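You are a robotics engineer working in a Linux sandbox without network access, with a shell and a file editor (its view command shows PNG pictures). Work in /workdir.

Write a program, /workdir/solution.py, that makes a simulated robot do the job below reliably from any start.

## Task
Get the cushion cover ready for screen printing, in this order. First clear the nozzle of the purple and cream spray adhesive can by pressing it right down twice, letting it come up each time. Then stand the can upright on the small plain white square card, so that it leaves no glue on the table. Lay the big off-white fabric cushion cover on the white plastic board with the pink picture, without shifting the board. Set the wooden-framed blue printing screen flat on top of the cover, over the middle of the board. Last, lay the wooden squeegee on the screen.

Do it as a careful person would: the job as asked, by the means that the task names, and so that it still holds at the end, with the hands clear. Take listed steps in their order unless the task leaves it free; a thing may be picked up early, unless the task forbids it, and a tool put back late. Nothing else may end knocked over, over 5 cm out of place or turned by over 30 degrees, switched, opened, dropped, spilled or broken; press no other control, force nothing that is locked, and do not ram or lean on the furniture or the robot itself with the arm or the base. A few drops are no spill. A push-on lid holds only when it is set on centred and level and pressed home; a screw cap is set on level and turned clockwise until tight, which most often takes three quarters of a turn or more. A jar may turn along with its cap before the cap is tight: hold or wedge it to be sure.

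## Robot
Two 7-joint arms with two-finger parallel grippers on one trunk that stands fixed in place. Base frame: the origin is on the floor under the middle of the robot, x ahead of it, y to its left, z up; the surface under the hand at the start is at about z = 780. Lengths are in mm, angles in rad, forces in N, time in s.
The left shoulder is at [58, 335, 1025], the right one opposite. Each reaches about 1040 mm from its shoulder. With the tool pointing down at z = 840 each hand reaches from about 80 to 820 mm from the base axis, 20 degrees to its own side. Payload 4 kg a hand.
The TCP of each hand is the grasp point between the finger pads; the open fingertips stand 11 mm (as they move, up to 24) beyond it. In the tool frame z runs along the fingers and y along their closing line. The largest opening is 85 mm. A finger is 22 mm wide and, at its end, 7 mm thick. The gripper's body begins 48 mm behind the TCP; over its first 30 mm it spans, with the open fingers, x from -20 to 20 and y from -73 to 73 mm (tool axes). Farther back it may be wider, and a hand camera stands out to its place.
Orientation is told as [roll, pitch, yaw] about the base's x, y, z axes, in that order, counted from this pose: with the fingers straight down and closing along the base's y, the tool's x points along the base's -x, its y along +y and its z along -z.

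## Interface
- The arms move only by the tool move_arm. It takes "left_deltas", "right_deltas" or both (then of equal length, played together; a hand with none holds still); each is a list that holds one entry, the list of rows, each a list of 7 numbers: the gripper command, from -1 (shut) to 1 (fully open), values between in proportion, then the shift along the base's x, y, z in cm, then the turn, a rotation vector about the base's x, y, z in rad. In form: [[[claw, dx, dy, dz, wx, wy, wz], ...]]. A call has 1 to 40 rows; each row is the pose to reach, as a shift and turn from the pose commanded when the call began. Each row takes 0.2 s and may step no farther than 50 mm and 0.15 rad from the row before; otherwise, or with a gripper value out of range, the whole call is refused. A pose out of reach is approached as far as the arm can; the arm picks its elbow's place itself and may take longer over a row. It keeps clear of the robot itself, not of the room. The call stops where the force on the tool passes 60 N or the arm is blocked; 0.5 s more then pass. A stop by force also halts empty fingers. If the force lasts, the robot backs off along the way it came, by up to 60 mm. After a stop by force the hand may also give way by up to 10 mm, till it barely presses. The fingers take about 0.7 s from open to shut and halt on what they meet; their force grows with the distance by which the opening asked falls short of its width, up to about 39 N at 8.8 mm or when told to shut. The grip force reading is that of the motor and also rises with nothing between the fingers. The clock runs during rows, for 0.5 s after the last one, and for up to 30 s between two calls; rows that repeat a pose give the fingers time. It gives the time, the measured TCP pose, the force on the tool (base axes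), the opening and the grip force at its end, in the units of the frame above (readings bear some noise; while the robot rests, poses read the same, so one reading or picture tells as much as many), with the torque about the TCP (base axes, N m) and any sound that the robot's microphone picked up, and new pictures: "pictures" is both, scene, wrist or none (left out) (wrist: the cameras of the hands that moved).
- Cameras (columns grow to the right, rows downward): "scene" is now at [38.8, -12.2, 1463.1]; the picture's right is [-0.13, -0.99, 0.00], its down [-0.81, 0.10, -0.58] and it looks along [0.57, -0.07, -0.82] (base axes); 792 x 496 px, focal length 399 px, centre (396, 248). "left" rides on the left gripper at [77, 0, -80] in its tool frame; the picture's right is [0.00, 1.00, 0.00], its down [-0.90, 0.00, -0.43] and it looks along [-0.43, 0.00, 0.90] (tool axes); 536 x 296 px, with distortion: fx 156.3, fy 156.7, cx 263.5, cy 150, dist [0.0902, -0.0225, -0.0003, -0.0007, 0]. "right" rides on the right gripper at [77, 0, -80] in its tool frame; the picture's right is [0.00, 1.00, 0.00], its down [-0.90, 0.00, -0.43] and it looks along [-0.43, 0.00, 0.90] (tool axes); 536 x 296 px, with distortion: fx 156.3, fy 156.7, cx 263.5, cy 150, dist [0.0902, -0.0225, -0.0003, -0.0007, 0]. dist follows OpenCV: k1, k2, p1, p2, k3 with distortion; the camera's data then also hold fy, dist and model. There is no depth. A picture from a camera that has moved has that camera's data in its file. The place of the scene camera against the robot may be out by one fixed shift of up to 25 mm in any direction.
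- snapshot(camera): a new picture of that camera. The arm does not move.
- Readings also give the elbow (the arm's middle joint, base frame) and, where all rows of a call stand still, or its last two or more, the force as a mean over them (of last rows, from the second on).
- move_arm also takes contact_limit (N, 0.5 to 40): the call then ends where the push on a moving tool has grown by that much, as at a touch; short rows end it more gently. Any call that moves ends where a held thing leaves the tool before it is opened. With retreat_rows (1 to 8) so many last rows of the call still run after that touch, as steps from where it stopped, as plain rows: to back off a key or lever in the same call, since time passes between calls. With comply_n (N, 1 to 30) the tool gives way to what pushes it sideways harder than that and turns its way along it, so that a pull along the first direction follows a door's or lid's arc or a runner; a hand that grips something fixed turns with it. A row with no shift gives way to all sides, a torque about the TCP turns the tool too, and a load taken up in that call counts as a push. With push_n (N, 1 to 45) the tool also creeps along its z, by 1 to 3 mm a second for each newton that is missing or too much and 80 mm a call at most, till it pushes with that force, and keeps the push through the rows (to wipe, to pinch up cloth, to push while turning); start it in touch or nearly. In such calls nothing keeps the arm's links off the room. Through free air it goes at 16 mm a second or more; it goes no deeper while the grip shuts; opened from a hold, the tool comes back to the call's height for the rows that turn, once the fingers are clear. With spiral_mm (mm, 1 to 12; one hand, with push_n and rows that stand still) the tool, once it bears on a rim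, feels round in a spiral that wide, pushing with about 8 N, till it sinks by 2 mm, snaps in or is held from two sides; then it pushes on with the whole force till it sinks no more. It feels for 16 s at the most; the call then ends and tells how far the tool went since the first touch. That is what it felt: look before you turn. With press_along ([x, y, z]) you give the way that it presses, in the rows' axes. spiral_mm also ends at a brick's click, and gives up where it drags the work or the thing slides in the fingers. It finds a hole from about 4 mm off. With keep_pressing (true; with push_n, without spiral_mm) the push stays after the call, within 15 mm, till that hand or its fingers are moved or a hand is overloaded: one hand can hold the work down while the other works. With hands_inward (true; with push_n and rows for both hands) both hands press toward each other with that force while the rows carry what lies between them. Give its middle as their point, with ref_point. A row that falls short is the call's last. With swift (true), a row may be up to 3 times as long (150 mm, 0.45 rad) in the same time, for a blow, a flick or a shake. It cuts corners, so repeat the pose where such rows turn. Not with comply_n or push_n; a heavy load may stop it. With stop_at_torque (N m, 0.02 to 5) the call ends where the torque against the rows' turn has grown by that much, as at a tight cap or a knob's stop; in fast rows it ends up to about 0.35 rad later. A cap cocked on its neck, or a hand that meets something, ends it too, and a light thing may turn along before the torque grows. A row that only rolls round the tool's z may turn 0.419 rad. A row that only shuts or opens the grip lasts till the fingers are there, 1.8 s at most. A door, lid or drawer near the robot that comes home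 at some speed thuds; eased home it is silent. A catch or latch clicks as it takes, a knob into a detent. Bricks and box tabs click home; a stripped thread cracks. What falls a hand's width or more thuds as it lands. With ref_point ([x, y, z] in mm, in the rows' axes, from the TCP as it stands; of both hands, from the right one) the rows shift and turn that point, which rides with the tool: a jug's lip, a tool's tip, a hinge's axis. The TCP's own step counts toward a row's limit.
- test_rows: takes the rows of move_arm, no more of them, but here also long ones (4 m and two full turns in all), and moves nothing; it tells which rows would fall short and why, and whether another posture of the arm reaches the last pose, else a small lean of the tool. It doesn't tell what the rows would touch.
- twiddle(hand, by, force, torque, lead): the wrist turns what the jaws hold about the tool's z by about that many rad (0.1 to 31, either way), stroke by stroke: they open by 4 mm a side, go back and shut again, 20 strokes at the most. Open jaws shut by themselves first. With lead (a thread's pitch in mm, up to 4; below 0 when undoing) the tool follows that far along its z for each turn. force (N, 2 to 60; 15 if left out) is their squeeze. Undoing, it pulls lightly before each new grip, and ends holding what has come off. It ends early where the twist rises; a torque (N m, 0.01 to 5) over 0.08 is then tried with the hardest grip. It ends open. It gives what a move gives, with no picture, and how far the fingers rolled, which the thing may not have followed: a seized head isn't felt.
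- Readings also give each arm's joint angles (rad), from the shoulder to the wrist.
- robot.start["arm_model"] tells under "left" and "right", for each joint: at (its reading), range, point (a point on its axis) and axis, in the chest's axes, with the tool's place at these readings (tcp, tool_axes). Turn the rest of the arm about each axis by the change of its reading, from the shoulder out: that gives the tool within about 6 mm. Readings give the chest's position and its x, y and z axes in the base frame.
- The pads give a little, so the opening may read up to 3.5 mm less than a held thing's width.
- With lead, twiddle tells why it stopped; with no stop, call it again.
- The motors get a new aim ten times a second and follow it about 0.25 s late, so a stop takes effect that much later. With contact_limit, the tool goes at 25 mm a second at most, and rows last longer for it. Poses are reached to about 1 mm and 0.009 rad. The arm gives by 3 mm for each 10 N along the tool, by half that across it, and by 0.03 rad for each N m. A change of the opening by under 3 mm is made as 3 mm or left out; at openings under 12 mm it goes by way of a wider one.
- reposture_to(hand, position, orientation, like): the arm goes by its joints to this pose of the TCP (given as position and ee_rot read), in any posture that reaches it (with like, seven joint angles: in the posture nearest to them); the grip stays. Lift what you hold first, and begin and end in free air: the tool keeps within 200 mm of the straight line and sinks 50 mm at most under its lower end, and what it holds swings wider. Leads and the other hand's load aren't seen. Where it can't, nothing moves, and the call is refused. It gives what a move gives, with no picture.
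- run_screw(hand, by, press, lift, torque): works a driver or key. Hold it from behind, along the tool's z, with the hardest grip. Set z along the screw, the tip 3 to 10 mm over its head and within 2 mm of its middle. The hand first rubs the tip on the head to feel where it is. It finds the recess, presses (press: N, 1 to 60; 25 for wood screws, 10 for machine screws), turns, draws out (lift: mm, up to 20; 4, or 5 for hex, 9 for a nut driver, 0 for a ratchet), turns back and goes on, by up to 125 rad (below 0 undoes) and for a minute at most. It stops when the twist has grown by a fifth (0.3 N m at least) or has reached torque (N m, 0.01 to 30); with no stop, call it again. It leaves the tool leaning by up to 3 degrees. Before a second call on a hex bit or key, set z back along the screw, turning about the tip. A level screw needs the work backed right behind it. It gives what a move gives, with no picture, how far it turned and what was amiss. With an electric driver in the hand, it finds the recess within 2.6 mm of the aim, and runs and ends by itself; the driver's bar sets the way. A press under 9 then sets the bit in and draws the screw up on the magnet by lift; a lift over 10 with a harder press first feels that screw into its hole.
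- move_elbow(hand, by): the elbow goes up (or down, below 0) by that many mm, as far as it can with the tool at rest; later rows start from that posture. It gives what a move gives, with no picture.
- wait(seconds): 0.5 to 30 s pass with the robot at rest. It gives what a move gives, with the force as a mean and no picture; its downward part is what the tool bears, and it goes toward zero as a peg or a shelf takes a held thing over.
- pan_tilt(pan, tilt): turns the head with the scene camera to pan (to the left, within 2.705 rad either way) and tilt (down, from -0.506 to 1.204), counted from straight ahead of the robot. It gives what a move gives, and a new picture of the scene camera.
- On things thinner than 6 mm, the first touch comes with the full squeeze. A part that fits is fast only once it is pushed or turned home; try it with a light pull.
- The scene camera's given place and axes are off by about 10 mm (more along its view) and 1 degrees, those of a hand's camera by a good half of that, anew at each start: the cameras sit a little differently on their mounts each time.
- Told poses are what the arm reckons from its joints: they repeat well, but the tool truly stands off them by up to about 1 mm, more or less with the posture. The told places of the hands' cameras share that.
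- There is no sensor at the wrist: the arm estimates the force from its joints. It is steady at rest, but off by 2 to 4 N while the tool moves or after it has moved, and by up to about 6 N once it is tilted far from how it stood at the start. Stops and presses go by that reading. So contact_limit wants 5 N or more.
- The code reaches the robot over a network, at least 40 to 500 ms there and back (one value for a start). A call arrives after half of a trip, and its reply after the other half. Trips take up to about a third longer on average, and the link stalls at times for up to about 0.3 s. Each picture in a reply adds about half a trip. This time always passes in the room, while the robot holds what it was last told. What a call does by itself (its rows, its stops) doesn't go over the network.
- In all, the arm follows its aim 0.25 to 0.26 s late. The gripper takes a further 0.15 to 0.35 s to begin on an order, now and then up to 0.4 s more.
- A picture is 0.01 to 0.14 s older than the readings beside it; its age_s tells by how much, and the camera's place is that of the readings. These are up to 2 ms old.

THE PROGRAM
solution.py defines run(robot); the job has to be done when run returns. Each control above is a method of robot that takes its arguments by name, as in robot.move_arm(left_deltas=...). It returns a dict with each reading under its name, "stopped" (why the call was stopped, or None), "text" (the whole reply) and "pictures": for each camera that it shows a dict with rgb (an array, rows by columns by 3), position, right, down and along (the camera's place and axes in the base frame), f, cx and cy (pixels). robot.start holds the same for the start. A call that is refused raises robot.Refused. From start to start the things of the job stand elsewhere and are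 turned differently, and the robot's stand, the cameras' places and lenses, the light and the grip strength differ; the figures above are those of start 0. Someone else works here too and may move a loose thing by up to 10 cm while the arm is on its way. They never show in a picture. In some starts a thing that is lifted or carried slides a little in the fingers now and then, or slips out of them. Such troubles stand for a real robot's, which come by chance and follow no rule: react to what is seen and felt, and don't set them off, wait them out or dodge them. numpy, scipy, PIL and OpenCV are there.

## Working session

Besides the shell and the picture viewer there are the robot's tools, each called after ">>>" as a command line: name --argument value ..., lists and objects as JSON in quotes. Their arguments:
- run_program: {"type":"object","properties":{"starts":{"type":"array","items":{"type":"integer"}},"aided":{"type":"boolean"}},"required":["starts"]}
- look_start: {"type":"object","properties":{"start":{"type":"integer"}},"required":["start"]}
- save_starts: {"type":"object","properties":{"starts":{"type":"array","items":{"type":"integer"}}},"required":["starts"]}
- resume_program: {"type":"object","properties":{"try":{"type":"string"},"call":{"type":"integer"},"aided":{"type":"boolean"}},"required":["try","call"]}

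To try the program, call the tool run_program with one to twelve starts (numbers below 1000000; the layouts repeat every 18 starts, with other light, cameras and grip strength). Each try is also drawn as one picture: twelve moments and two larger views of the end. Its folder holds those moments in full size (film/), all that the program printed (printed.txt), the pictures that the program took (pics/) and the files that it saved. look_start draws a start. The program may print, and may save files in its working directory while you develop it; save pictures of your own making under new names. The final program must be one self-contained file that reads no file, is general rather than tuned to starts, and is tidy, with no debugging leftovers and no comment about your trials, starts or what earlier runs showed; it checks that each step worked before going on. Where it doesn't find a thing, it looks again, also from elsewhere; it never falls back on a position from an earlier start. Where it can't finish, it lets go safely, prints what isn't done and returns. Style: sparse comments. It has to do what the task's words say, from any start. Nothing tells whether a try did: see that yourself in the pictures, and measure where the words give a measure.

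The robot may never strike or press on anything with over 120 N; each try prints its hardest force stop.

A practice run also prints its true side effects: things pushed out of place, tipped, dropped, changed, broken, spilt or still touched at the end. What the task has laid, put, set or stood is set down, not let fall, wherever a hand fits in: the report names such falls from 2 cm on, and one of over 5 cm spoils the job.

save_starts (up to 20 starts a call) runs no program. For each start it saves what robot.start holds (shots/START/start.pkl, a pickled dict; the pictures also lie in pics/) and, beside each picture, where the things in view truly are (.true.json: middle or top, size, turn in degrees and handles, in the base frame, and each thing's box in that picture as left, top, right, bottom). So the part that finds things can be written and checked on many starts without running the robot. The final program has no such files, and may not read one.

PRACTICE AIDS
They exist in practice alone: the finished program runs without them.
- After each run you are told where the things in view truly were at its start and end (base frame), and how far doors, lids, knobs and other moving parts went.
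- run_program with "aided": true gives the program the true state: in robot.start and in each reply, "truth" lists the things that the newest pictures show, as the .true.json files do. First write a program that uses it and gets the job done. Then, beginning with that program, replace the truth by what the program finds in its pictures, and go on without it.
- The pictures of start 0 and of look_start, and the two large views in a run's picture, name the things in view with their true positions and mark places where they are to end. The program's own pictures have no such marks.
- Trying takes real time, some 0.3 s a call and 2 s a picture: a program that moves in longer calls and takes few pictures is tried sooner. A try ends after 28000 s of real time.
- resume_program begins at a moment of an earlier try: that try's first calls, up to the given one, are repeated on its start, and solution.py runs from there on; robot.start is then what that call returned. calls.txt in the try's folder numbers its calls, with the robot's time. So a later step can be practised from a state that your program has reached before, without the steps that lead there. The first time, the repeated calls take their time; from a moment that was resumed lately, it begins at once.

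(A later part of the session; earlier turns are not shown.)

```bash
cd /workdir && ls . src dev runs && cat mk.sh mont.py && cat src/a_head.py src/b_arm.py
```

```text
.:
dev
mk.sh
mont.py
pics
runs
shots
solution.py
src
start0
tab.py
view

dev:
e1.py
e2.py
e3.py
e4.py
e5.py
e6.py
k0.py
k1.py
kin.py
lib0.py
lib1.py

runs:
002_start0
003_start0
004_start0
005_start1
005_start14
005_start8
006_start0
006_start13
007_start0
007_start13
009_start109
009_start19
009_start23
009_start37
009_start41
009_start5
009_start55
009_start73
009_start91
010_start0
010_start10
010_start12
010_start13
010_start14
010_start16
010_start2
010_start3
010_start4
010_start7

src:
a_head.py
b_arm.py
c_motion.py
#!/bin/bash
cat "$@" > /workdir/solution.py
import sys
from PIL import Image, ImageDraw
# usage: mont.py out cols scale files...
out,cols,sc=sys.argv[1],int(sys.argv[2]),float(sys.argv[3])
ims=[]
for f in sys.argv[4:]:
    crop=None
    if ':' in f: f,c=f.split(':'); crop=tuple(map(int,c.split(',')))
    im=Image.open(f).convert('RGB')
    if crop: im=im.crop(crop)
    im=im.resize((int(im.width*sc),int(im.height*sc)),Image.LANCZOS)
    ImageDraw.Draw(im).text((3,3),'/'.join(f.split('/')[-3::2]),fill=(255,255,0))
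    ims.append(im)
w=max(i.width for i in ims);h=max(i.height for i in ims)
M=Image.new('RGB',(w*cols,h*((len(ims)+cols-1)//cols)))
for k,i in enumerate(ims): M.paste(i,((k%cols)*w,(k//cols)*h))
M.save(out)
"""Get a cushion cover ready for screen printing. Lengths in mm, angles in rad, base frame."""
import itertools

import cv2
import numpy as np
from scipy import ndimage
from scipy.optimize import least_squares
from scipy.spatial.transform import Rotation

HANDS = ("left", "right")
OTHER = {"left": "right", "right": "left"}
SIDE = {"left": 1, "right": -1}
UP = np.array([0.0, 0.0, 1.0])
TABLE = 780.0
OPEN = 85.0

CAN_RADIUS, NOZZLE_TOP = 32.5, TABLE + 236
BAR = 30.0
SIZE = {"card": (210, 210), "board": (408, 287), "cover": (487, 470), "screen": (380, 300), "squeegee": (180, 92)}


class Stuck(Exception):
    """A step cannot be carried out."""


# ---------------------------------------------------------------- geometry

def norm(v):
    return float(np.linalg.norm(v))


def unit(v):
    return np.asarray(v, float) / norm(v)


def way(angle):
    return np.array([np.cos(angle), np.sin(angle), 0.0])


def heading(v):
    return float(np.arctan2(v[1], v[0]))


def wrap(angle, period=2 * np.pi):
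    return (angle + period / 2) % period - period / 2


def at(p, z=0.0):
    return np.array([p[0], p[1], z], float)


def cross(a, b):
    return np.array([a[1] * b[2] - a[2] * b[1], a[2] * b[0] - a[0] * b[2], a[0] * b[1] - a[1] * b[0]])


def rotation(vector):
    return cv2.Rodrigues(np.asarray(vector, float))[0]


def turn_between(a, b):
    return Rotation.from_matrix(b @ a.T).as_rotvec()


def rz(a):
    c, s = np.cos(a), np.sin(a)
    return np.array([[c, -s, 0], [s, c, 0], [0, 0, 1]])


def ry(a):
    c, s = np.cos(a), np.sin(a)
    return np.array([[c, 0, s], [0, 1, 0], [-s, 0, c]])


def tool(twist, lean=0.0, toward=None):
    """Tool axes: fingers down with the camera toward `twist`, then leaned to point `toward`."""
    axis = cross(way(twist if toward is None else toward), UP)
    return rotation(lean * axis) @ rz(twist) @ np.diag([1.0, -1.0, -1.0])


def swing_twist(R):
    axis = cross(-UP, R[:, 2])
    swing = axis / (norm(axis) + 1e-12) * np.arctan2(norm(axis), -R[2, 2])
    return swing, heading((rotation(-swing) @ R)[:, 0])


def tip_length(jaw):
    """How far the fingertips stand beyond the TCP at this opening."""
    return 24 - 57.15 * (0.995 - np.sqrt(1 - (jaw / 114.3 - 0.103) ** 2))


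# ---------------------------------------------------------------- arm model

SHOULDER = {hand: np.array([60.0, 332.0 * SIDE[hand], 1025.0]) for hand in HANDS}
UPPER_ARM, FOREARM, WRIST = 420.8, 314.4, 309.5
JOINT_LIMIT = np.array([3.0, 2.15, 3.0, 2.47, 3.0, 2.0, 3.0])
JOINT_SIGN = {"left": np.array([-1, 1, 1, 1, 1, 1, 1]), "right": np.array([1, 1, -1, 1, -1, 1, -1])}
FLANGE = np.diag([-1.0, -1.0, 1.0])
BASE_POSE = np.diag([-1.0, 1.0, -1.0])
HAND_BALLS = np.array([[0, 0, -309, 50], [0, 0, -255, 47], [0, 0, -200, 47], [0, 0, -150, 47], [0, 0, -105, 40],
                       [58, 25, -170, 25], [58, -25, -170, 25], [80, 0, -92, 30],
                       [0, 42, -68, 26], [0, -42, -68, 26]], float)
MAST = np.array([[-50, 0, z, 70] for z in range(900, 1400, 100)] + [[0, 0, 1470, 100]], float)


def ball_line(a, b, count, radius):
    return np.column_stack([a + np.outer(np.arange(count) / (count - 1), b - a), np.full(count, radius)])


def forward(hand, q):
    """Elbow, TCP and tool axes at the joint angles q."""
    a = np.asarray(q) * JOINT_SIGN[hand]
    R = rz(a[0]) @ ry(a[1]) @ rz(a[2])
    elbow = SHOULDER[hand] + UPPER_ARM * R[:, 2]
    R = R @ ry(a[3])
    wrist = elbow + FOREARM * R[:, 2]
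    R = R @ rz(a[4]) @ ry(a[5]) @ rz(a[6]) @ FLANGE
    return elbow, wrist + WRIST * R[:, 2], R


def zyz(M, sign):
    return [np.arctan2(sign * M[1, 2], sign * M[0, 2]), sign * np.arccos(np.clip(M[2, 2], -1, 1)),
            np.arctan2(sign * M[2, 1], -sign * M[2, 0])]


def inverse(hand, p, R, swivel=0.0):
    """Joint angles with the elbow up, swung outward by `swivel`; None where the pose is out of reach."""
    d = p - WRIST * R[:, 2] - SHOULDER[hand]
    r = norm(d)
    if not 250 < r < 726:
        return None
    u = d / r
    up = unit(UP - u[2] * u)
    out = np.cos(swivel) * up + np.sin(swivel) * SIDE[hand] * cross(up, u)
    along = (UPPER_ARM ** 2 - FOREARM ** 2 + r * r) / (2 * r)
    upper = (along * u + np.sqrt(UPPER_ARM ** 2 - along ** 2) * out) / UPPER_ARM
    fore = (d - UPPER_ARM * upper) / FOREARM
    hinge = unit(cross(upper, fore))
    W = np.array([cross(hinge, fore), hinge, fore]) @ R @ FLANGE
    a = np.array(zyz(np.array([cross(hinge, upper), hinge, upper]).T, 1) + [np.arccos(upper @ fore)]
                 + zyz(W, 1 if W[0, 2] > 0 else -1))
    return a * JOINT_SIGN[hand] if (np.abs(a) < JOINT_LIMIT).all() else None


def arm_balls(hand, elbow, p, R, jaw):
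    """Spheres (x, y, z, r) round the upper arm, forearm, hand and, last, the four of the fingers."""
    fingers = [[0, s * (jaw / 2 + y), z, r] for y, z, r in ((14, -28, 18), (4, 6, 12)) for s in (-1, 1)]
    own = np.vstack([HAND_BALLS, fingers])
    return np.vstack([ball_line(SHOULDER[hand], elbow, 8, 55)[1:], ball_line(elbow, p - WRIST * R[:, 2], 7, 48)[1:-1],
                      np.column_stack([own[:, :3] @ R.T + p, own[:, 3]])])


def body(hand, q, jaw=OPEN):
    return arm_balls(hand, *forward(hand, q), jaw)


def column(hand):
    return ball_line(SHOULDER[hand] - 260 * UP, SHOULDER[hand], 6, 50)


def gap(a, b):
    if not len(a) or not len(b):
        return np.inf
    return float((np.linalg.norm(a[:, None, :3] - b[None, :, :3], axis=2) - a[:, None, 3] - b[None, :, 3]).min())


def own_gap(hand, balls):
    """Clearance of an arm from the robot's fixed parts."""
    return min(gap(balls, np.vstack([MAST, column(OTHER[hand])])), gap(balls[10:], column(hand)))


def headroom(balls):
    """Clearance of an arm, but for its fingers, from the table."""
    return float((balls[:-4, 2] - balls[:-4, 3]).min() - TABLE)


def strain(q):
    """A cost that grows near a stretched or folded elbow and near the wrist's limits."""
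    return (4 * max(0.0, 0.6 - q[3]) + 4 * max(0.0, q[3] - 2.2) + 3 * max(0.0, abs(q[5]) - 1.7)
            + 1.5 * max(0.0, abs(q[6]) - 2.0) + 0.1 * abs(q[6]))


def blend(hand, a, b, s):
    """The pose a fraction s of the way from a to b, twisting the way that the wrist allows."""
    (swing_a, twist_a), (swing_b, twist_b) = swing_twist(a[1]), swing_twist(b[1])
    out_a, out_b = (heading(p - WRIST * R[:, 2] - SHOULDER[hand]) for p, R in (a[:2], b[:2]))
    twist_a, twist_b = out_a + wrap(twist_a - out_a), out_b + wrap(twist_b - out_b)
    if abs(wrap(twist_b - twist_a)) < 1.0:
        twist_b = twist_a + wrap(twist_b - twist_a)
    return a[0] + s * (b[0] - a[0]), rotation(swing_a + s * (swing_b - swing_a)) @ tool(twist_a + s * (twist_b - twist_a))
```

```bash
cd /workdir && cat src/c_motion.py && cat dev/e6.py
```

```text
# ---------------------------------------------------------------- motion

class Arms:
    """Moves the arms. A goal is (position, axes, opening); None or a missing entry keeps what is."""

    def __init__(self, robot):
        self.robot = robot
        self.now = robot.start
        self.aim = {hand: self.pose(hand) for hand in HANDS}
        self.jaw = {hand: OPEN if self.width(hand) > 80 else 0.0 for hand in HANDS}
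        self.obstacles = np.zeros((0, 4))

    def pose(self, hand):
        R = Rotation.from_euler("xyz", self.now[hand + "_ee_rot"]).as_matrix() @ BASE_POSE
        return np.array(self.now[hand + "_position"], float), R

    def joints(self, hand):
        return np.array(self.now[hand + "_joint angles"], float)

    def width(self, hand):
        return self.now[hand + "_width"]

    def force(self, hand):
        return np.array(self.now.get(hand + "_mean force") or self.now[hand + "_contact_force"], float)

    def balls(self, hand):
        return arm_balls(hand, np.array(self.now[hand + "_elbow"], float), *self.pose(hand), self.width(hand))

    def path(self, goals, step=45.0, turn=0.14, hold=0):
        """Rows (position, axes, opening) through each hand's list of goals, the hands in step."""
        goals = {hand: g if isinstance(g, list) else [g] for hand, g in goals.items()}
        rows = {hand: [] for hand in goals}
        here = {hand: (*self.aim[hand], self.jaw[hand]) for hand in goals}
        for k in range(max(map(len, goals.values()))):
            there, count = {}, 1
            for hand, g in goals.items():
                given = tuple(g[min(k, len(g) - 1)]) + (None, None)
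                there[hand] = tuple(old if new is None else new for old, new in zip(here[hand], given))
                axes = [blend(hand, here[hand], there[hand], s)[1] for s in np.linspace(0, 1, 5)]
                angle = 4 * max(norm(turn_between(a, b)) for a, b in zip(axes, axes[1:]))
                count = max(count, int(np.ceil(max(norm(there[hand][0] - here[hand][0]) / step, angle / turn))))
            for hand in goals:
                rows[hand] += [(*blend(hand, here[hand], there[hand], i / count), there[hand][2])
                               for i in range(1, count + 1)]
            here = there
        return {hand: r + r[-1:] * hold for hand, r in rows.items()}

    def deltas(self, rows):
        def row(hand, p, R, jaw):
            p0, R0 = self.aim[hand]
            return [float(x) for x in (2 * jaw / OPEN - 1, *(p - p0) / 10, *turn_between(R0, R))]
        return {hand + "_deltas": [[row(hand, *r) for r in rs]] for hand, rs in rows.items()}

    def reachable(self, rows):
        every = len(next(iter(rows.values()))) // 40 + 1
        reply = self.robot.test_rows(**self.deltas({hand: r[::-every][::-1] for hand, r in rows.items()}))
        return "fall short" not in reply["text"]

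    def play(self, rows, **options):
        """Runs the rows; False if they were stopped or fell short."""
        for first in range(0, len(next(iter(rows.values()))), 40):
            part = {hand: r[first:first + 40] for hand, r in rows.items()}
            self.now = self.robot.move_arm(**self.deltas(part), **options)
            done = not self.now["stopped"] and "out of reach" not in self.now["text"]
            for hand, r in part.items():
                self.jaw[hand] = r[-1][2]
                loaded = done and "push_n" not in options and norm(self.pose(hand)[0] - r[-1][0]) > 4
                self.aim[hand] = r[-1][:2] if loaded else self.pose(hand)
            if not done:
                return False
        return True

    def move(self, goals, step=45.0, turn=0.14, hold=0, **options):
        return self.play(self.path(goals, step, turn, hold), **options)

    def must(self, goals, **options):
        if not self.move(goals, **options):
            raise Stuck("the arm could not follow its path")

    def grip(self, hand, jaw):
        self.move({hand: (None, None, jaw)}, hold=2)

    def shift(self, hand, by, **options):
        return self.move({hand: (self.aim[hand][0] + by,)}, **options)

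    def clearance(self, hand, q, others=True):
        balls = body(hand, q, self.jaw[hand])
        return min(own_gap(hand, balls), gap(balls, self.obstacles), headroom(balls) - 25,
                   (balls[-4:, 2] - balls[-4:, 3]).min() - TABLE - 20,
                   gap(balls, self.balls(OTHER[hand])) if others else np.inf)

    def posture(self, hand, p, R):
        options = [(swivel, inverse(hand, p, R, swivel)) for swivel in (0, 0.3, -0.3, 0.6, 0.9)]
        options = [(abs(swivel) + strain(q) + max(0, 40 - self.clearance(hand, q)) / 15, k, q)
                   for k, (swivel, q) in enumerate(options) if q is not None]
        return min(options)[2] if options else None

    def swing_to(self, hand, q):
        _, p, R = forward(hand, q)
        self.swing(hand, p, R, q)

    def swing(self, hand, p, R, q):
        angles = Rotation.from_matrix(R @ BASE_POSE).as_euler("xyz")
        self.now = self.robot.reposture_to(hand=hand, position=p.tolist(), orientation=angles.tolist(), like=q.tolist())
        self.aim[hand] = self.pose(hand)
        if self.now["stopped"]:
            raise Stuck("the arm met something on its way")

    def routes(self, hand, goal):
        """Lists of postures that lead to the goal posture, the clear and short ones first."""
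        def raised(q):
            _, p, R = forward(hand, q)
            found = (inverse(hand, at(p, max(p[2] + 40, z)) - back * unit(at(p - SHOULDER[hand])), R)
                     for z in (NOZZLE_TOP + 90, TABLE + 200) for back in (0, 60, 120))
            return [v for v in found if v is not None][:1]

        def rating(route):
            qs = [start] + route
            ends = min(self.clearance(hand, start), self.clearance(hand, goal))
            least = min(self.clearance(hand, a + s * (b - a)) for a, b in zip(qs, qs[1:]) for s in np.linspace(0, 1, 14))
            return max(0.0, min(45.0, ends - 3) - least) + 0.1 * len(route)

        start, rest = self.joints(hand), [inverse(hand, *rest_pose(hand))]
        vias = ([], raised(goal), raised(start), raised(start) + raised(goal), rest,
                raised(start) + rest + raised(goal))
        return sorted((via + [goal] for via in vias), key=rating)

    def travel(self, hand, p, R):
        """Takes an empty hand through free air to a pose, in a posture with the elbow up."""
        goal = self.posture(hand, p, R)
        if goal is None:
            raise Stuck("a pose is out of reach")
        if np.abs(goal - self.joints(hand)).max() < 0.25 and self.move({hand: (p, R)}):
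            return
        for attempt in range(4):
            try:
                for q in self.routes(hand, goal)[attempt][:-1]:
                    self.swing_to(hand, q)
                return self.swing(hand, p, R, goal)
            except self.robot.Refused:
                continue
        self.must({hand: [(at(self.aim[hand][0], max(self.aim[hand][0][2], p[2])),), (p, R)]})

    def rest(self, *hands):
        for hand in hands or HANDS:
            p, R = rest_pose(hand)
            if norm(self.pose(hand)[0] - p) > 10 or norm(turn_between(self.pose(hand)[1], R)) > 0.1:
                self.travel(hand, p, R)
            if self.jaw[hand] != OPEN:
                self.grip(hand, OPEN)


def rest_pose(hand):
    """High and to the side, with the hand's camera overlooking the table."""
    return np.array([520.0, 450.0 * SIDE[hand], 1150.0]), tool(-0.25 * SIDE[hand], 0.65)

import pickle, time
np.set_printoptions(precision=1, suppress=True, linewidth=200)
def run(robot):
    A = Arms(robot); log = []; T = {}
    def keep(tag, d):
        log.append((tag, {k: v for k, v in A.now.items() if k not in ('pictures', 'text')}, {k: dict(v, rgb=cv2.imencode('.png', v['rgb'])[1]) for k, v in d['pictures'].items()}, d['truth']))
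        T.update({t['name'].split()[-1]: t for t in d['truth']})
    def look(tag, cams=('scene', 'left', 'right')):
        for c in cams: keep(tag, robot.snapshot(camera=c))
    def say(tag, h, *x):
        print(tag, h[0], A.pose(h)[0], 'F', A.force(h), 'w', A.width(h), (A.now['stopped'] or '')[:30], A.now.get('heard', ''), *x)
    def br(n): t = T[n]; return (t['centre'], t['yaw'], t['tilt'])
    try:
        keep('start', robot.start)
        A.now = robot.pan_tilt(pan=0, tilt=0.9)
        for h in sorted(HANDS, key=lambda h: -abs(A.pose(h)[0][1])):
            A.travel(h, np.array([520., 330 * SIDE[h], 1100]), tool(-1.3 * SIDE[h], 0.2))
        look('mid', HANDS)
        A.rest(); look('rest')
        can, card = at(T['can']['centre']), at(T['card']['centre'])
        A.obstacles = ball_line(at(can, 800), at(can, 990), 6, 35)
        def pose(h, p, z, back=0, lean=np.pi / 2):
            a = heading(p - SHOULDER[h]); return at(p, z) - back * way(a), tool(a, lean)
        def cost(h):
            qs = [inverse(h, *x) for x in (pose(h, can, 940, 110, 1.35), pose(h, can, 1030), pose(h, card - 20 * unit(at(card - SHOULDER[h])), 920, 0, 1.35))]
            return sum(10 if q is None else strain(q) for q in qs)
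        h = min(HANDS, key=cost)
        A.travel(h, *pose(h, can, 940, 110, 1.35)); look('standoff'); say('standoff', h, br('can'))
        can = at(T['can']['centre'])
        A.move({h: [(*pose(h, can, 1075, 110), 0), pose(h, can, 1075, 6), pose(h, can, 1040, 6)]}, hold=2); look('over'); say('over', h, br('can'))
        for k in range(2):
            A.move({h: pose(h, can, 998, 6)}, step=4, contact_limit=17); say('press', h)
            A.move({h: pose(h, can, 1042, 6)}, hold=2); say('up', h)
        A.move({h: [pose(h, can, 1075, 6), (*pose(h, can, 1075, 110), OPEN), pose(h, can, 940, 110, 1.35)]}); look('again', [h])
        can = at(T['can']['centre'])
        A.move({h: pose(h, can, 920, 0, 1.35)}, step=25, hold=2); say('at', h)
        A.grip(h, 0); look('held', [h]); say('held', h, br('can'))
        A.move({h: pose(h, can, 965, 0, 1.35)}, step=15, hold=3); look('lifted', [h]); say('lifted', h, br('can'))
        card = at(T['card']['centre']) - 10 * unit(at(card - SHOULDER[h]))
        A.move({h: pose(h, card, 965, 0, 1.35)}, step=25, hold=3); look('carried'); say('carried', h, br('can'), br('card'))
        A.move({h: pose(h, card, 914, 0, 1.35)}, step=5, contact_limit=8); say('down', h)
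        A.grip(h, OPEN); A.move({h: pose(h, card, 960, 110, 1.35)}, step=25); look('placed', [h])
        A.obstacles = ball_line(at(card, 800), at(card, 990), 6, 35)
        A.rest(); look('rest2'); print(br('can'), br('card'))
        h = 'left' if T['screen']['centre'][1] > 0 else 'right'
        for name, z in (('squeegee', 808), ('screen', 809)):
            def grasp():
                c, y = at(T[name]['centre']), np.radians(T[name]['yaw'])
                opts = [(c + way(y + np.pi / 2) * 10, y)] if name == 'squeegee' else [(c + way(y + k * np.pi / 2) * (135, 175)[k % 2], y + (k + 1) * np.pi / 2) for k in range(4)]
                opts = [(p, tool(t + f)) for p, t in opts for f in (0, np.pi)]
                return min(opts, key=lambda o: sum(10 if q is None else strain(q) for q in [inverse(h, at(o[0], zz), o[1]) for zz in (809, 930)]))
            p, R = grasp()
            A.travel(h, at(p, 930), R); look('hover_' + name); p, R = grasp()
            A.move({h: (at(p, z), R)}, step=25, hold=1); A.grip(h, 0); say(name, h, br(name))
            A.move({h: (at(p, z + 50), R)}, step=15, hold=3); look('lift_' + name, [h]); say('lift', h, br(name))
            side = np.array([0, 120. * SIDE[h], 0])
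            A.move({h: [(at(p, z + 50) - side, R), (at(p, z + 50) + side / 2, R), (at(p, z + 50), R)]}, step=25, hold=3); look('carry_' + name); say('carry', h, br(name))
            A.move({h: (at(p, z), R)}, step=10); A.grip(h, OPEN); A.move({h: (at(p, 930), R)})
        A.rest()
        if h == 'left': A.travel('right', np.array([600., -100, 1100]), tool(0.3, -0.9)); look('back', ['right'])
    finally:
        pickle.dump(log, open('log.pkl', 'wb'))
```

```bash
cd /workdir && cat dev/e5.py && cat tab.py
```

```text
def euler(R): return [float(a) for a in Rot.from_matrix(R @ DOWN).as_euler('xyz')]
def posture(h, p, R):
    for s in (0, .25, -.25, .5, -.5):
        q = inverse(h, p, R, s * SIGN[h][2])
        if q is not None: return q
def jump(b, h, p, R):
    q = posture(h, p, R)
    b.last = b.r.reposture_to(hand=h, position=[float(x) for x in p], orientation=euler(R), like=[float(x) for x in q])
def track(p0, R0, p1, swing, s):
    s0, t0 = split(R0)
    return p0 + s * (p1 - p0), rv(s0 + s * (swing - s0)) @ ori(t0)
def options(h, p0, R0, p1, out):
    res = []
    for lean in np.arange(0, 1.3, .15):
        for a in (np.arange(12) * np.pi / 6 if lean else [0]):
            sw = lean * np.cross(way(a), UP); B = []
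            for s in np.linspace(0, 1, 7):
                q = posture(h, *track(p0, R0, p1, sw, s))
                if q is None or (s > 0 and not 0.5 < q[3] < 2.4): break
                B.append(balls(h, q, 10))
            else:
                if gap(B[-1][:5], B[-1][17:]) > 15: res.append((lean * (1 + 0.6 * way(a) @ out), sw, B, (round(float(lean), 2), round(float(a), 1))))
    return sorted(res, key=lambda r: r[0])[:25]
VAR = {346.0: (55, 70, 5), 371.6: (70, 55, 5), 361.3: (90, 70, 5), 298.2: (55, 70, 10), 347.6: (40, 55, 5), 361.8: (70, 85, 5), 334.0: (55, 70, 5), 302.4: (70, 55, 5), 334.5: (70, 85, 8)}
def run(robot):
    b = Bot(robot)
    T = {t['name'].split()[-1]: t for t in robot.start['truth']}
    d_in, w, push = VAR[robot.start['pictures']['scene']['f']]
    C = at(T['cover']['centre'], 0); B = at(T['board']['centre'], 0)
    K = sorted([at(c, 0) for c in T['cover']['corners']], key=lambda c: -c[1])[:2]
    near, far = sorted(K, key=lambda c: c[0])
    two = B[0] < 420
    G = {'left': (near, 3 * np.pi / 4), 'right': (far, np.pi / 4)} if two else {'left': (far, np.pi / 4), 'right': (near, 3 * np.pi / 4)}
    b.home()
    P = {}
    for h, (k, a) in G.items():
        out = way(a); held = k - d_in * out
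        for lean in np.arange(0, 1, .05):
            R = ori(a - np.pi / 2, lean); q = posture(h, at(held + w / 2 * out, 850), R)
            if q is not None and q[3] > .4: break
        P[h] = (held, out, R, lean)
    def low(h, x):
        held, out, R, lean = P[h]
        return at(held + x / 2 * out, 782 + 11 * np.sin(lean)) - tip(x) * R[:, 2]
    for h in sorted(G, key=lambda h: -P[h][0][0]): jump(b, h, low(h, w) + 130 * UP, P[h][2])
    b.go(**{h: (low(h, w) + 3 * UP, P[h][2], w) for h in G}, step=30, hold=1)
    ws = [w] * 3 + list(np.linspace(w, 0, 7)[1:]) + [0] * 2
    b.play({h: [(low(h, x) + 1.5 * UP, P[h][2], x) for x in ws] for h in G}, push_n=push, press_along=[0, 0, -1], pictures='wrist'); b.show('pinch')
    S = {h: (b.pose(h)[0] + 45 * UP, P[h][2]) for h in G}
    O = {h: options(h, *S[h], S[h][0] + B - C, P[h][1]) for h in G}
    pairs = sorted(((l, r) for l in O['left'] for r in O['right']), key=lambda x: x[0][0] + x[1][0])
    for l, r in pairs:
        g = min(gap(x, y) for x, y in zip(l[2], r[2]))
        if g > 30: break
    print('plan', (d_in, w, push), two, l[3], r[3], g)
    sw = {'left': l[1], 'right': r[1]}
    paths = {}
    for h in G:
        p0, R0 = S[h]; p1 = p0 + B - C
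        paths[h] = [(p0 - z * UP, R0, 0) for z in (30, 15, 0)] + [(*track(p0, R0, p1, sw[h], s), 0) for s in np.linspace(0, 1, 19)[1:]]
        R1 = paths[h][-1][1]
        paths[h] += [(p1 - z * UP, R1, 0) for z in (12, 25, 38, 38)]
    b.play(paths, pictures='both'); b.show('end')
    b.go(**{h: [(None, None, 30)] * 3 + [(b.pose(h)[0] + 35 * P[h][1] + 5 * UP, None, 30), (b.pose(h)[0] + 35 * P[h][1] + 110 * UP, None, 30)] for h in G}, step=25, pictures='wrist')
    b.home(); t = b.truth()['cover']; print(t['centre'], t['top_z'], t['lies_open'], 'real', round(time.time() - b.t0))
import json,pickle,sys
for s in map(int,sys.argv[1:]):
    T={}
    for c in ('scene','left','right'):
        for t in json.load(open(f'shots/{s}/pics/000_{c}.true.json'))['things']: T.setdefault(t['name'],t)
    d=pickle.load(open(f'shots/{s}/start.pkl','rb'))
    f=lambda v:'('+','.join('%d'%x for x in v)+')'
    o=[f'{s}:']
    for n,k in (('can','spray adhesive can'),('card','test card'),('board','plastic board'),('scr','printing screen'),('sq','squeegee')):
        t=T.get(k)
        o.append(f"{n}{f(t['centre'])}y{t['yaw']:.0f}"+(f"t{t['tilt']}{f(t['size'])}" if n in('sq',) else '')+(f(t['size']) if n in ('can','card','board','scr') else '') if t else n+' none')
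    t=T.get('calico cushion cover')
    o.append('cov'+''.join(f(c[:2]) for c in t['own_corners']))
    o.append('L'+f(d['left_position'])+'R'+f(d['right_position'])+str(d['head pan, tilt']))
    print(' '.join(o))
```

```bash
cd /workdir && python tab.py $(seq 0 17) && ls runs/010_start0 runs/010_start0/pics | head -60 && cat shots/0/pics/000_scene.true.json | head -c 3500
```

```text
0: can(784,55,888)y-113(65,65,217) card(983,-60,781)y106(210,210,2) board(446,-48,781)y-101(287,408,2) scr(399,346,791)y-1(300,380,22) sq(690,244,791)y90t81(180,26,92) cov(726,-703)(727,-233)(240,-233)(239,-700) L(405,218,1176)R(366,-85,1176)[-0.127, 0.955]
1: can(777,-10,888)y164(65,65,217) card(970,-135,781)y21(210,210,2) board(395,49,781)y-97(287,408,2) scr(466,659,791)y83(300,380,22) sq(640,344,791)y90t81(180,26,92) cov(676,-603)(677,-133)(190,-133)(189,-600) L(369,273,1176)R(365,-87,1176)[0.131, 0.946]
2: can(733,-6,888)y80(65,65,217) card(887,-199,781)y-4(210,210,2) board(346,60,781)y94(287,408,2) scr(400,500,791)y-171(300,380,22) sq(640,344,791)y90t81(180,26,92) cov(676,-603)(677,-133)(190,-133)(189,-600) L(390,241,1176)R(370,-65,1176)[0.038, 0.948]
3: can(750,95,888)y-80(65,65,217) card(993,-157,781)y-12(210,210,2) board(353,-7,781)y149(287,408,2) scr(374,494,791)y-171(300,380,22) sq(640,194,791)y90t81(180,26,92) cov(676,-753)(677,-283)(190,-283)(189,-750) L(313,208,1212)R(370,-59,1177)[-0.024, 0.948]
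4: can(797,188,888)y-154(65,65,217) card(805,-9,781)y-82(210,210,2) board(331,171,781)y-91(287,408,2) scr(306,647,791)y-168(300,380,22) sq(640,394,791)y90t81(180,26,92) cov(676,-553)(677,-83)(191,-83)(189,-550) L(306,342,1228)R(459,-29,1176)[0.243, 0.934]
5: can(874,157,888)y114(65,65,217) card(987,-42,781)y-118(210,210,2) board(488,-16,781)y-94(287,408,2) scr(400,568,791)y-23(300,380,22) sq(690,294,791)y90t81(180,26,92) cov(726,-653)(727,-183)(241,-183)(239,-650) L(383,253,1176)R(371,-59,1197)[0.136, 0.833]
6: can(850,275,888)y119(65,65,217) card(862,-97,781)y-99(210,210,2) board(496,134,781)y90(287,408,2) scr(403,565,791)y179(300,380,22) sq(690,394,791)y90t81(180,26,92) cov(726,-553)(727,-83)(241,-83)(239,-550) L(333,317,1222)R(459,-2,1176)[0.127, 0.846]
7: can(768,181,888)y19(65,65,217) card(943,56,781)y-1(210,210,2) board(496,134,781)y90(287,408,2) scr(378,553,791)y25(300,380,22) sq(690,394,791)y90t81(180,26,92) cov(726,-553)(727,-83)(241,-83)(239,-550) L(333,316,1233)R(458,-35,1177)[0.223, 0.895]
8: can(751,1,888)y90(65,65,217) card(850,-409,781)y-12(210,210,2) board(481,14,781)y91(287,408,2) scr(371,547,791)y-84(300,380,22) sq(640,294,791)y90t81(180,26,92) cov(676,-653)(677,-183)(190,-183)(189,-650) L(399,226,1176)R(369,-73,1176)[0.096, 0.953]
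9: can(814,149,888)y68(65,65,217) card(900,-113,781)y-21(210,210,2) board(529,46,781)y88(287,408,2) scr(389,475,791)y38(300,380,22) sq(690,344,791)y90t81(180,26,92) cov(726,-603)(727,-133)(240,-133)(239,-600) L(372,269,1176)R(367,-80,1176)[0.113, 0.922]
10: can(920,75,888)y165(65,65,217) card(698,-25,781)y0(210,210,2) board(336,96,781)y94(287,408,2) scr(396,434,791)y90(300,380,22) sq(640,344,791)y90t81(180,26,92) cov(676,-603)(677,-133)(190,-133)(189,-600) L(317,201,1230)R(368,-79,1176)[-0.005, 0.955]
11: can(790,160,888)y30(65,65,217) card(860,-159,781)y12(210,210,2) board(496,134,781)y90(287,408,2) scr(400,599,791)y-104(300,380,22) sq(690,394,791)y90t81(180,26,92) cov(726,-553)(727,-83)(241,-83)(239,-550) L(339,310,1205)R(459,-10,1176)[0.168, 0.93]
12: can(767,-87,888)y163(65,65,217) card(1009,-97,781)y-24(210,210,2) board(496,84,781)y90(287,408,2) scr(416,413,791)y90(300,380,22) sq(690,344,791)y90t81(180,26,92) cov(726,-603)(727,-133)(240,-133)(239,-600) L(330,180,1199)R(358,-115,1175)[-0.038, 0.864]
13: can(803,121,888)y6(65,65,217) card(1007,-10,781)y-156(210,210,2) board(546,134,781)y90(287,408,2) scr(467,519,791)y-172(300,380,22) sq(740,394,791)y90t81(180,26,92) cov(776,-553)(777,-83)(291,-83)(289,-550) L(386,248,1176)R(372,-52,1176)[0.117, 0.885]
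14: can(938,134,888)y-154(65,65,217) card(919,-56,781)y-68(210,210,2) board(356,177,781)y-90(287,408,2) scr(464,663,791)y90(300,380,22) sq(640,394,791)y90t81(180,26,92) cov(676,-553)(677,-83)(191,-83)(189,-550) L(296,232,1230)R(379,-472,1177)[0.134, 0.951]
15: can(776,-62,888)y99(65,65,217) card(1009,-262,781)y-86(210,210,2) board(361,-64,781)y-90(287,408,2) scr(346,371,791)y-166(300,380,22) sq(640,194,791)y90t81(180,26,92) cov(676,-753)(677,-283)(191,-283)(189,-750) L(338,164,1176)R(351,-133,1176)[-0.068, 1.014]
16: can(561,-107,888)y-6(65,65,217) card(328,132,781)y30(210,210,2) board(905,121,781)y93(287,408,2) scr(947,-326,791)y88(300,380,22) sq(660,-194,791)y-90t81(180,26,92) cov(624,753)(623,283)(1110,283)(1111,750) L(346,147,1176)R(302,-582,1176)[0.04, 0.871]
17: can(830,-15,888)y172(65,65,217) card(966,-178,781)y4(210,210,2) board(404,57,781)y-84(287,408,2) scr(297,498,791)y4(300,380,22) sq(640,344,791)y90t81(180,26,92) cov(676,-603)(677,-133)(190,-133)(189,-600) L(363,281,1213)R(366,-86,1176)[0.11, 0.86]
runs/010_start0:
calls.txt
film
film.png
log.pkl
pics
printed.txt
solution.py

runs/010_start0/pics:
000_left.json
000_left.png
000_right.json
000_right.png
000_scene.json
000_scene.png
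001_scene.json
001_scene.png
005_left.json
005_left.png
006_right.json
006_right.png
010_scene.json
010_scene.png
011_left.json
011_left.png
012_right.json
012_right.png
015_scene.json
015_scene.png
016_left.json
016_left.png
017_right.json
017_right.png
019_scene.json
019_scene.png
020_left.json
020_left.png
021_right.json
021_right.png
029_right.json
029_right.png
032_right.json
032_right.png
035_right.json
035_right.png
037_scene.json
037_scene.png
038_left.json
038_left.png
039_right.json
039_right.png
044_right.json
044_right.png
047_scene.json
047_scene.png
048_left.json
048_left.png
049_right.json
049_right.png
{"time_s": 0.0, "things": [{"name": "spray nozzle", "centre": [784.0, 55.0, 1009.0], "handles": [[784.0, 55.0, 1016.0]], "moves": "slides", "axis": [0.0, 0.0, -1.0], "now": -0.0, "shut_open": [0.0, 3.0], "box": [303, 55, 312, 65]}, {"name": "spray adhesive can", "centre": [784.0, 55.0, 888.0], "size": [65.0, 65.0, 217.0], "yaw": -113.0, "tilt": 0, "foot_top_z": [780.0, 997.0], "box": [294, 61, 340, 162]}, {"name": "test card", "centre": [983.0, -60.0, 781.0], "size": [210.0, 210.0, 2.0], "yaw": 106.0, "tilt": 0, "foot_top_z": [780.0, 781.0], "box": [329, 74, 419, 131]}, {"name": "calico cushion cover", "centre": [483.0, -464.0, 781.0], "corners": [[240.0, -233.0, 782.0], [239.0, -700.0, 782.0], [726.0, -703.0, 782.0], [727.0, -233.0, 781.0]], "top_z": 786.0, "own_corners": [[726.0, -703.0, 782.0], [727.0, -233.0, 781.0], [240.0, -233.0, 782.0], [239.0, -700.0, 782.0]], "lies_open": 1.0, "box": [450, 138, 769, 357]}, {"name": "plastic board", "centre": [446.0, -48.0, 781.0], "size": [287.0, 408.0, 2.0], "yaw": -101.0, "tilt": 0, "foot_top_z": [780.0, 782.0], "box": [288, 185, 464, 378]}, {"name": "printing screen", "centre": [399.0, 346.0, 791.0], "size": [300.0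, 380.0, 22.0], "yaw": -1.0, "tilt": 0, "foot_top_z": [780.0, 802.0], "box": [12, 231, 281, 414]}, {"name": "squeegee", "centre": [690.0, 244.0, 791.0], "size": [180.0, 26.0, 92.0], "yaw": 90.0, "tilt": 81, "foot_top_z": [771.0, 810.0], "box": [193, 168, 283, 205]}]}
```

```bash
cd /workdir && python mont.py view/a.png 3 0.8 $(for i in 0 1 2 3 4 5 6 7 8; do echo shots/$i/pics/000_scene.png; done) && python mont.py view/b.png 3 0.8 $(for i in 9 10 11 12 13 14 15 16 17; do echo shots/$i/pics/000_scene.png; done)
```

```text
(no output)
```

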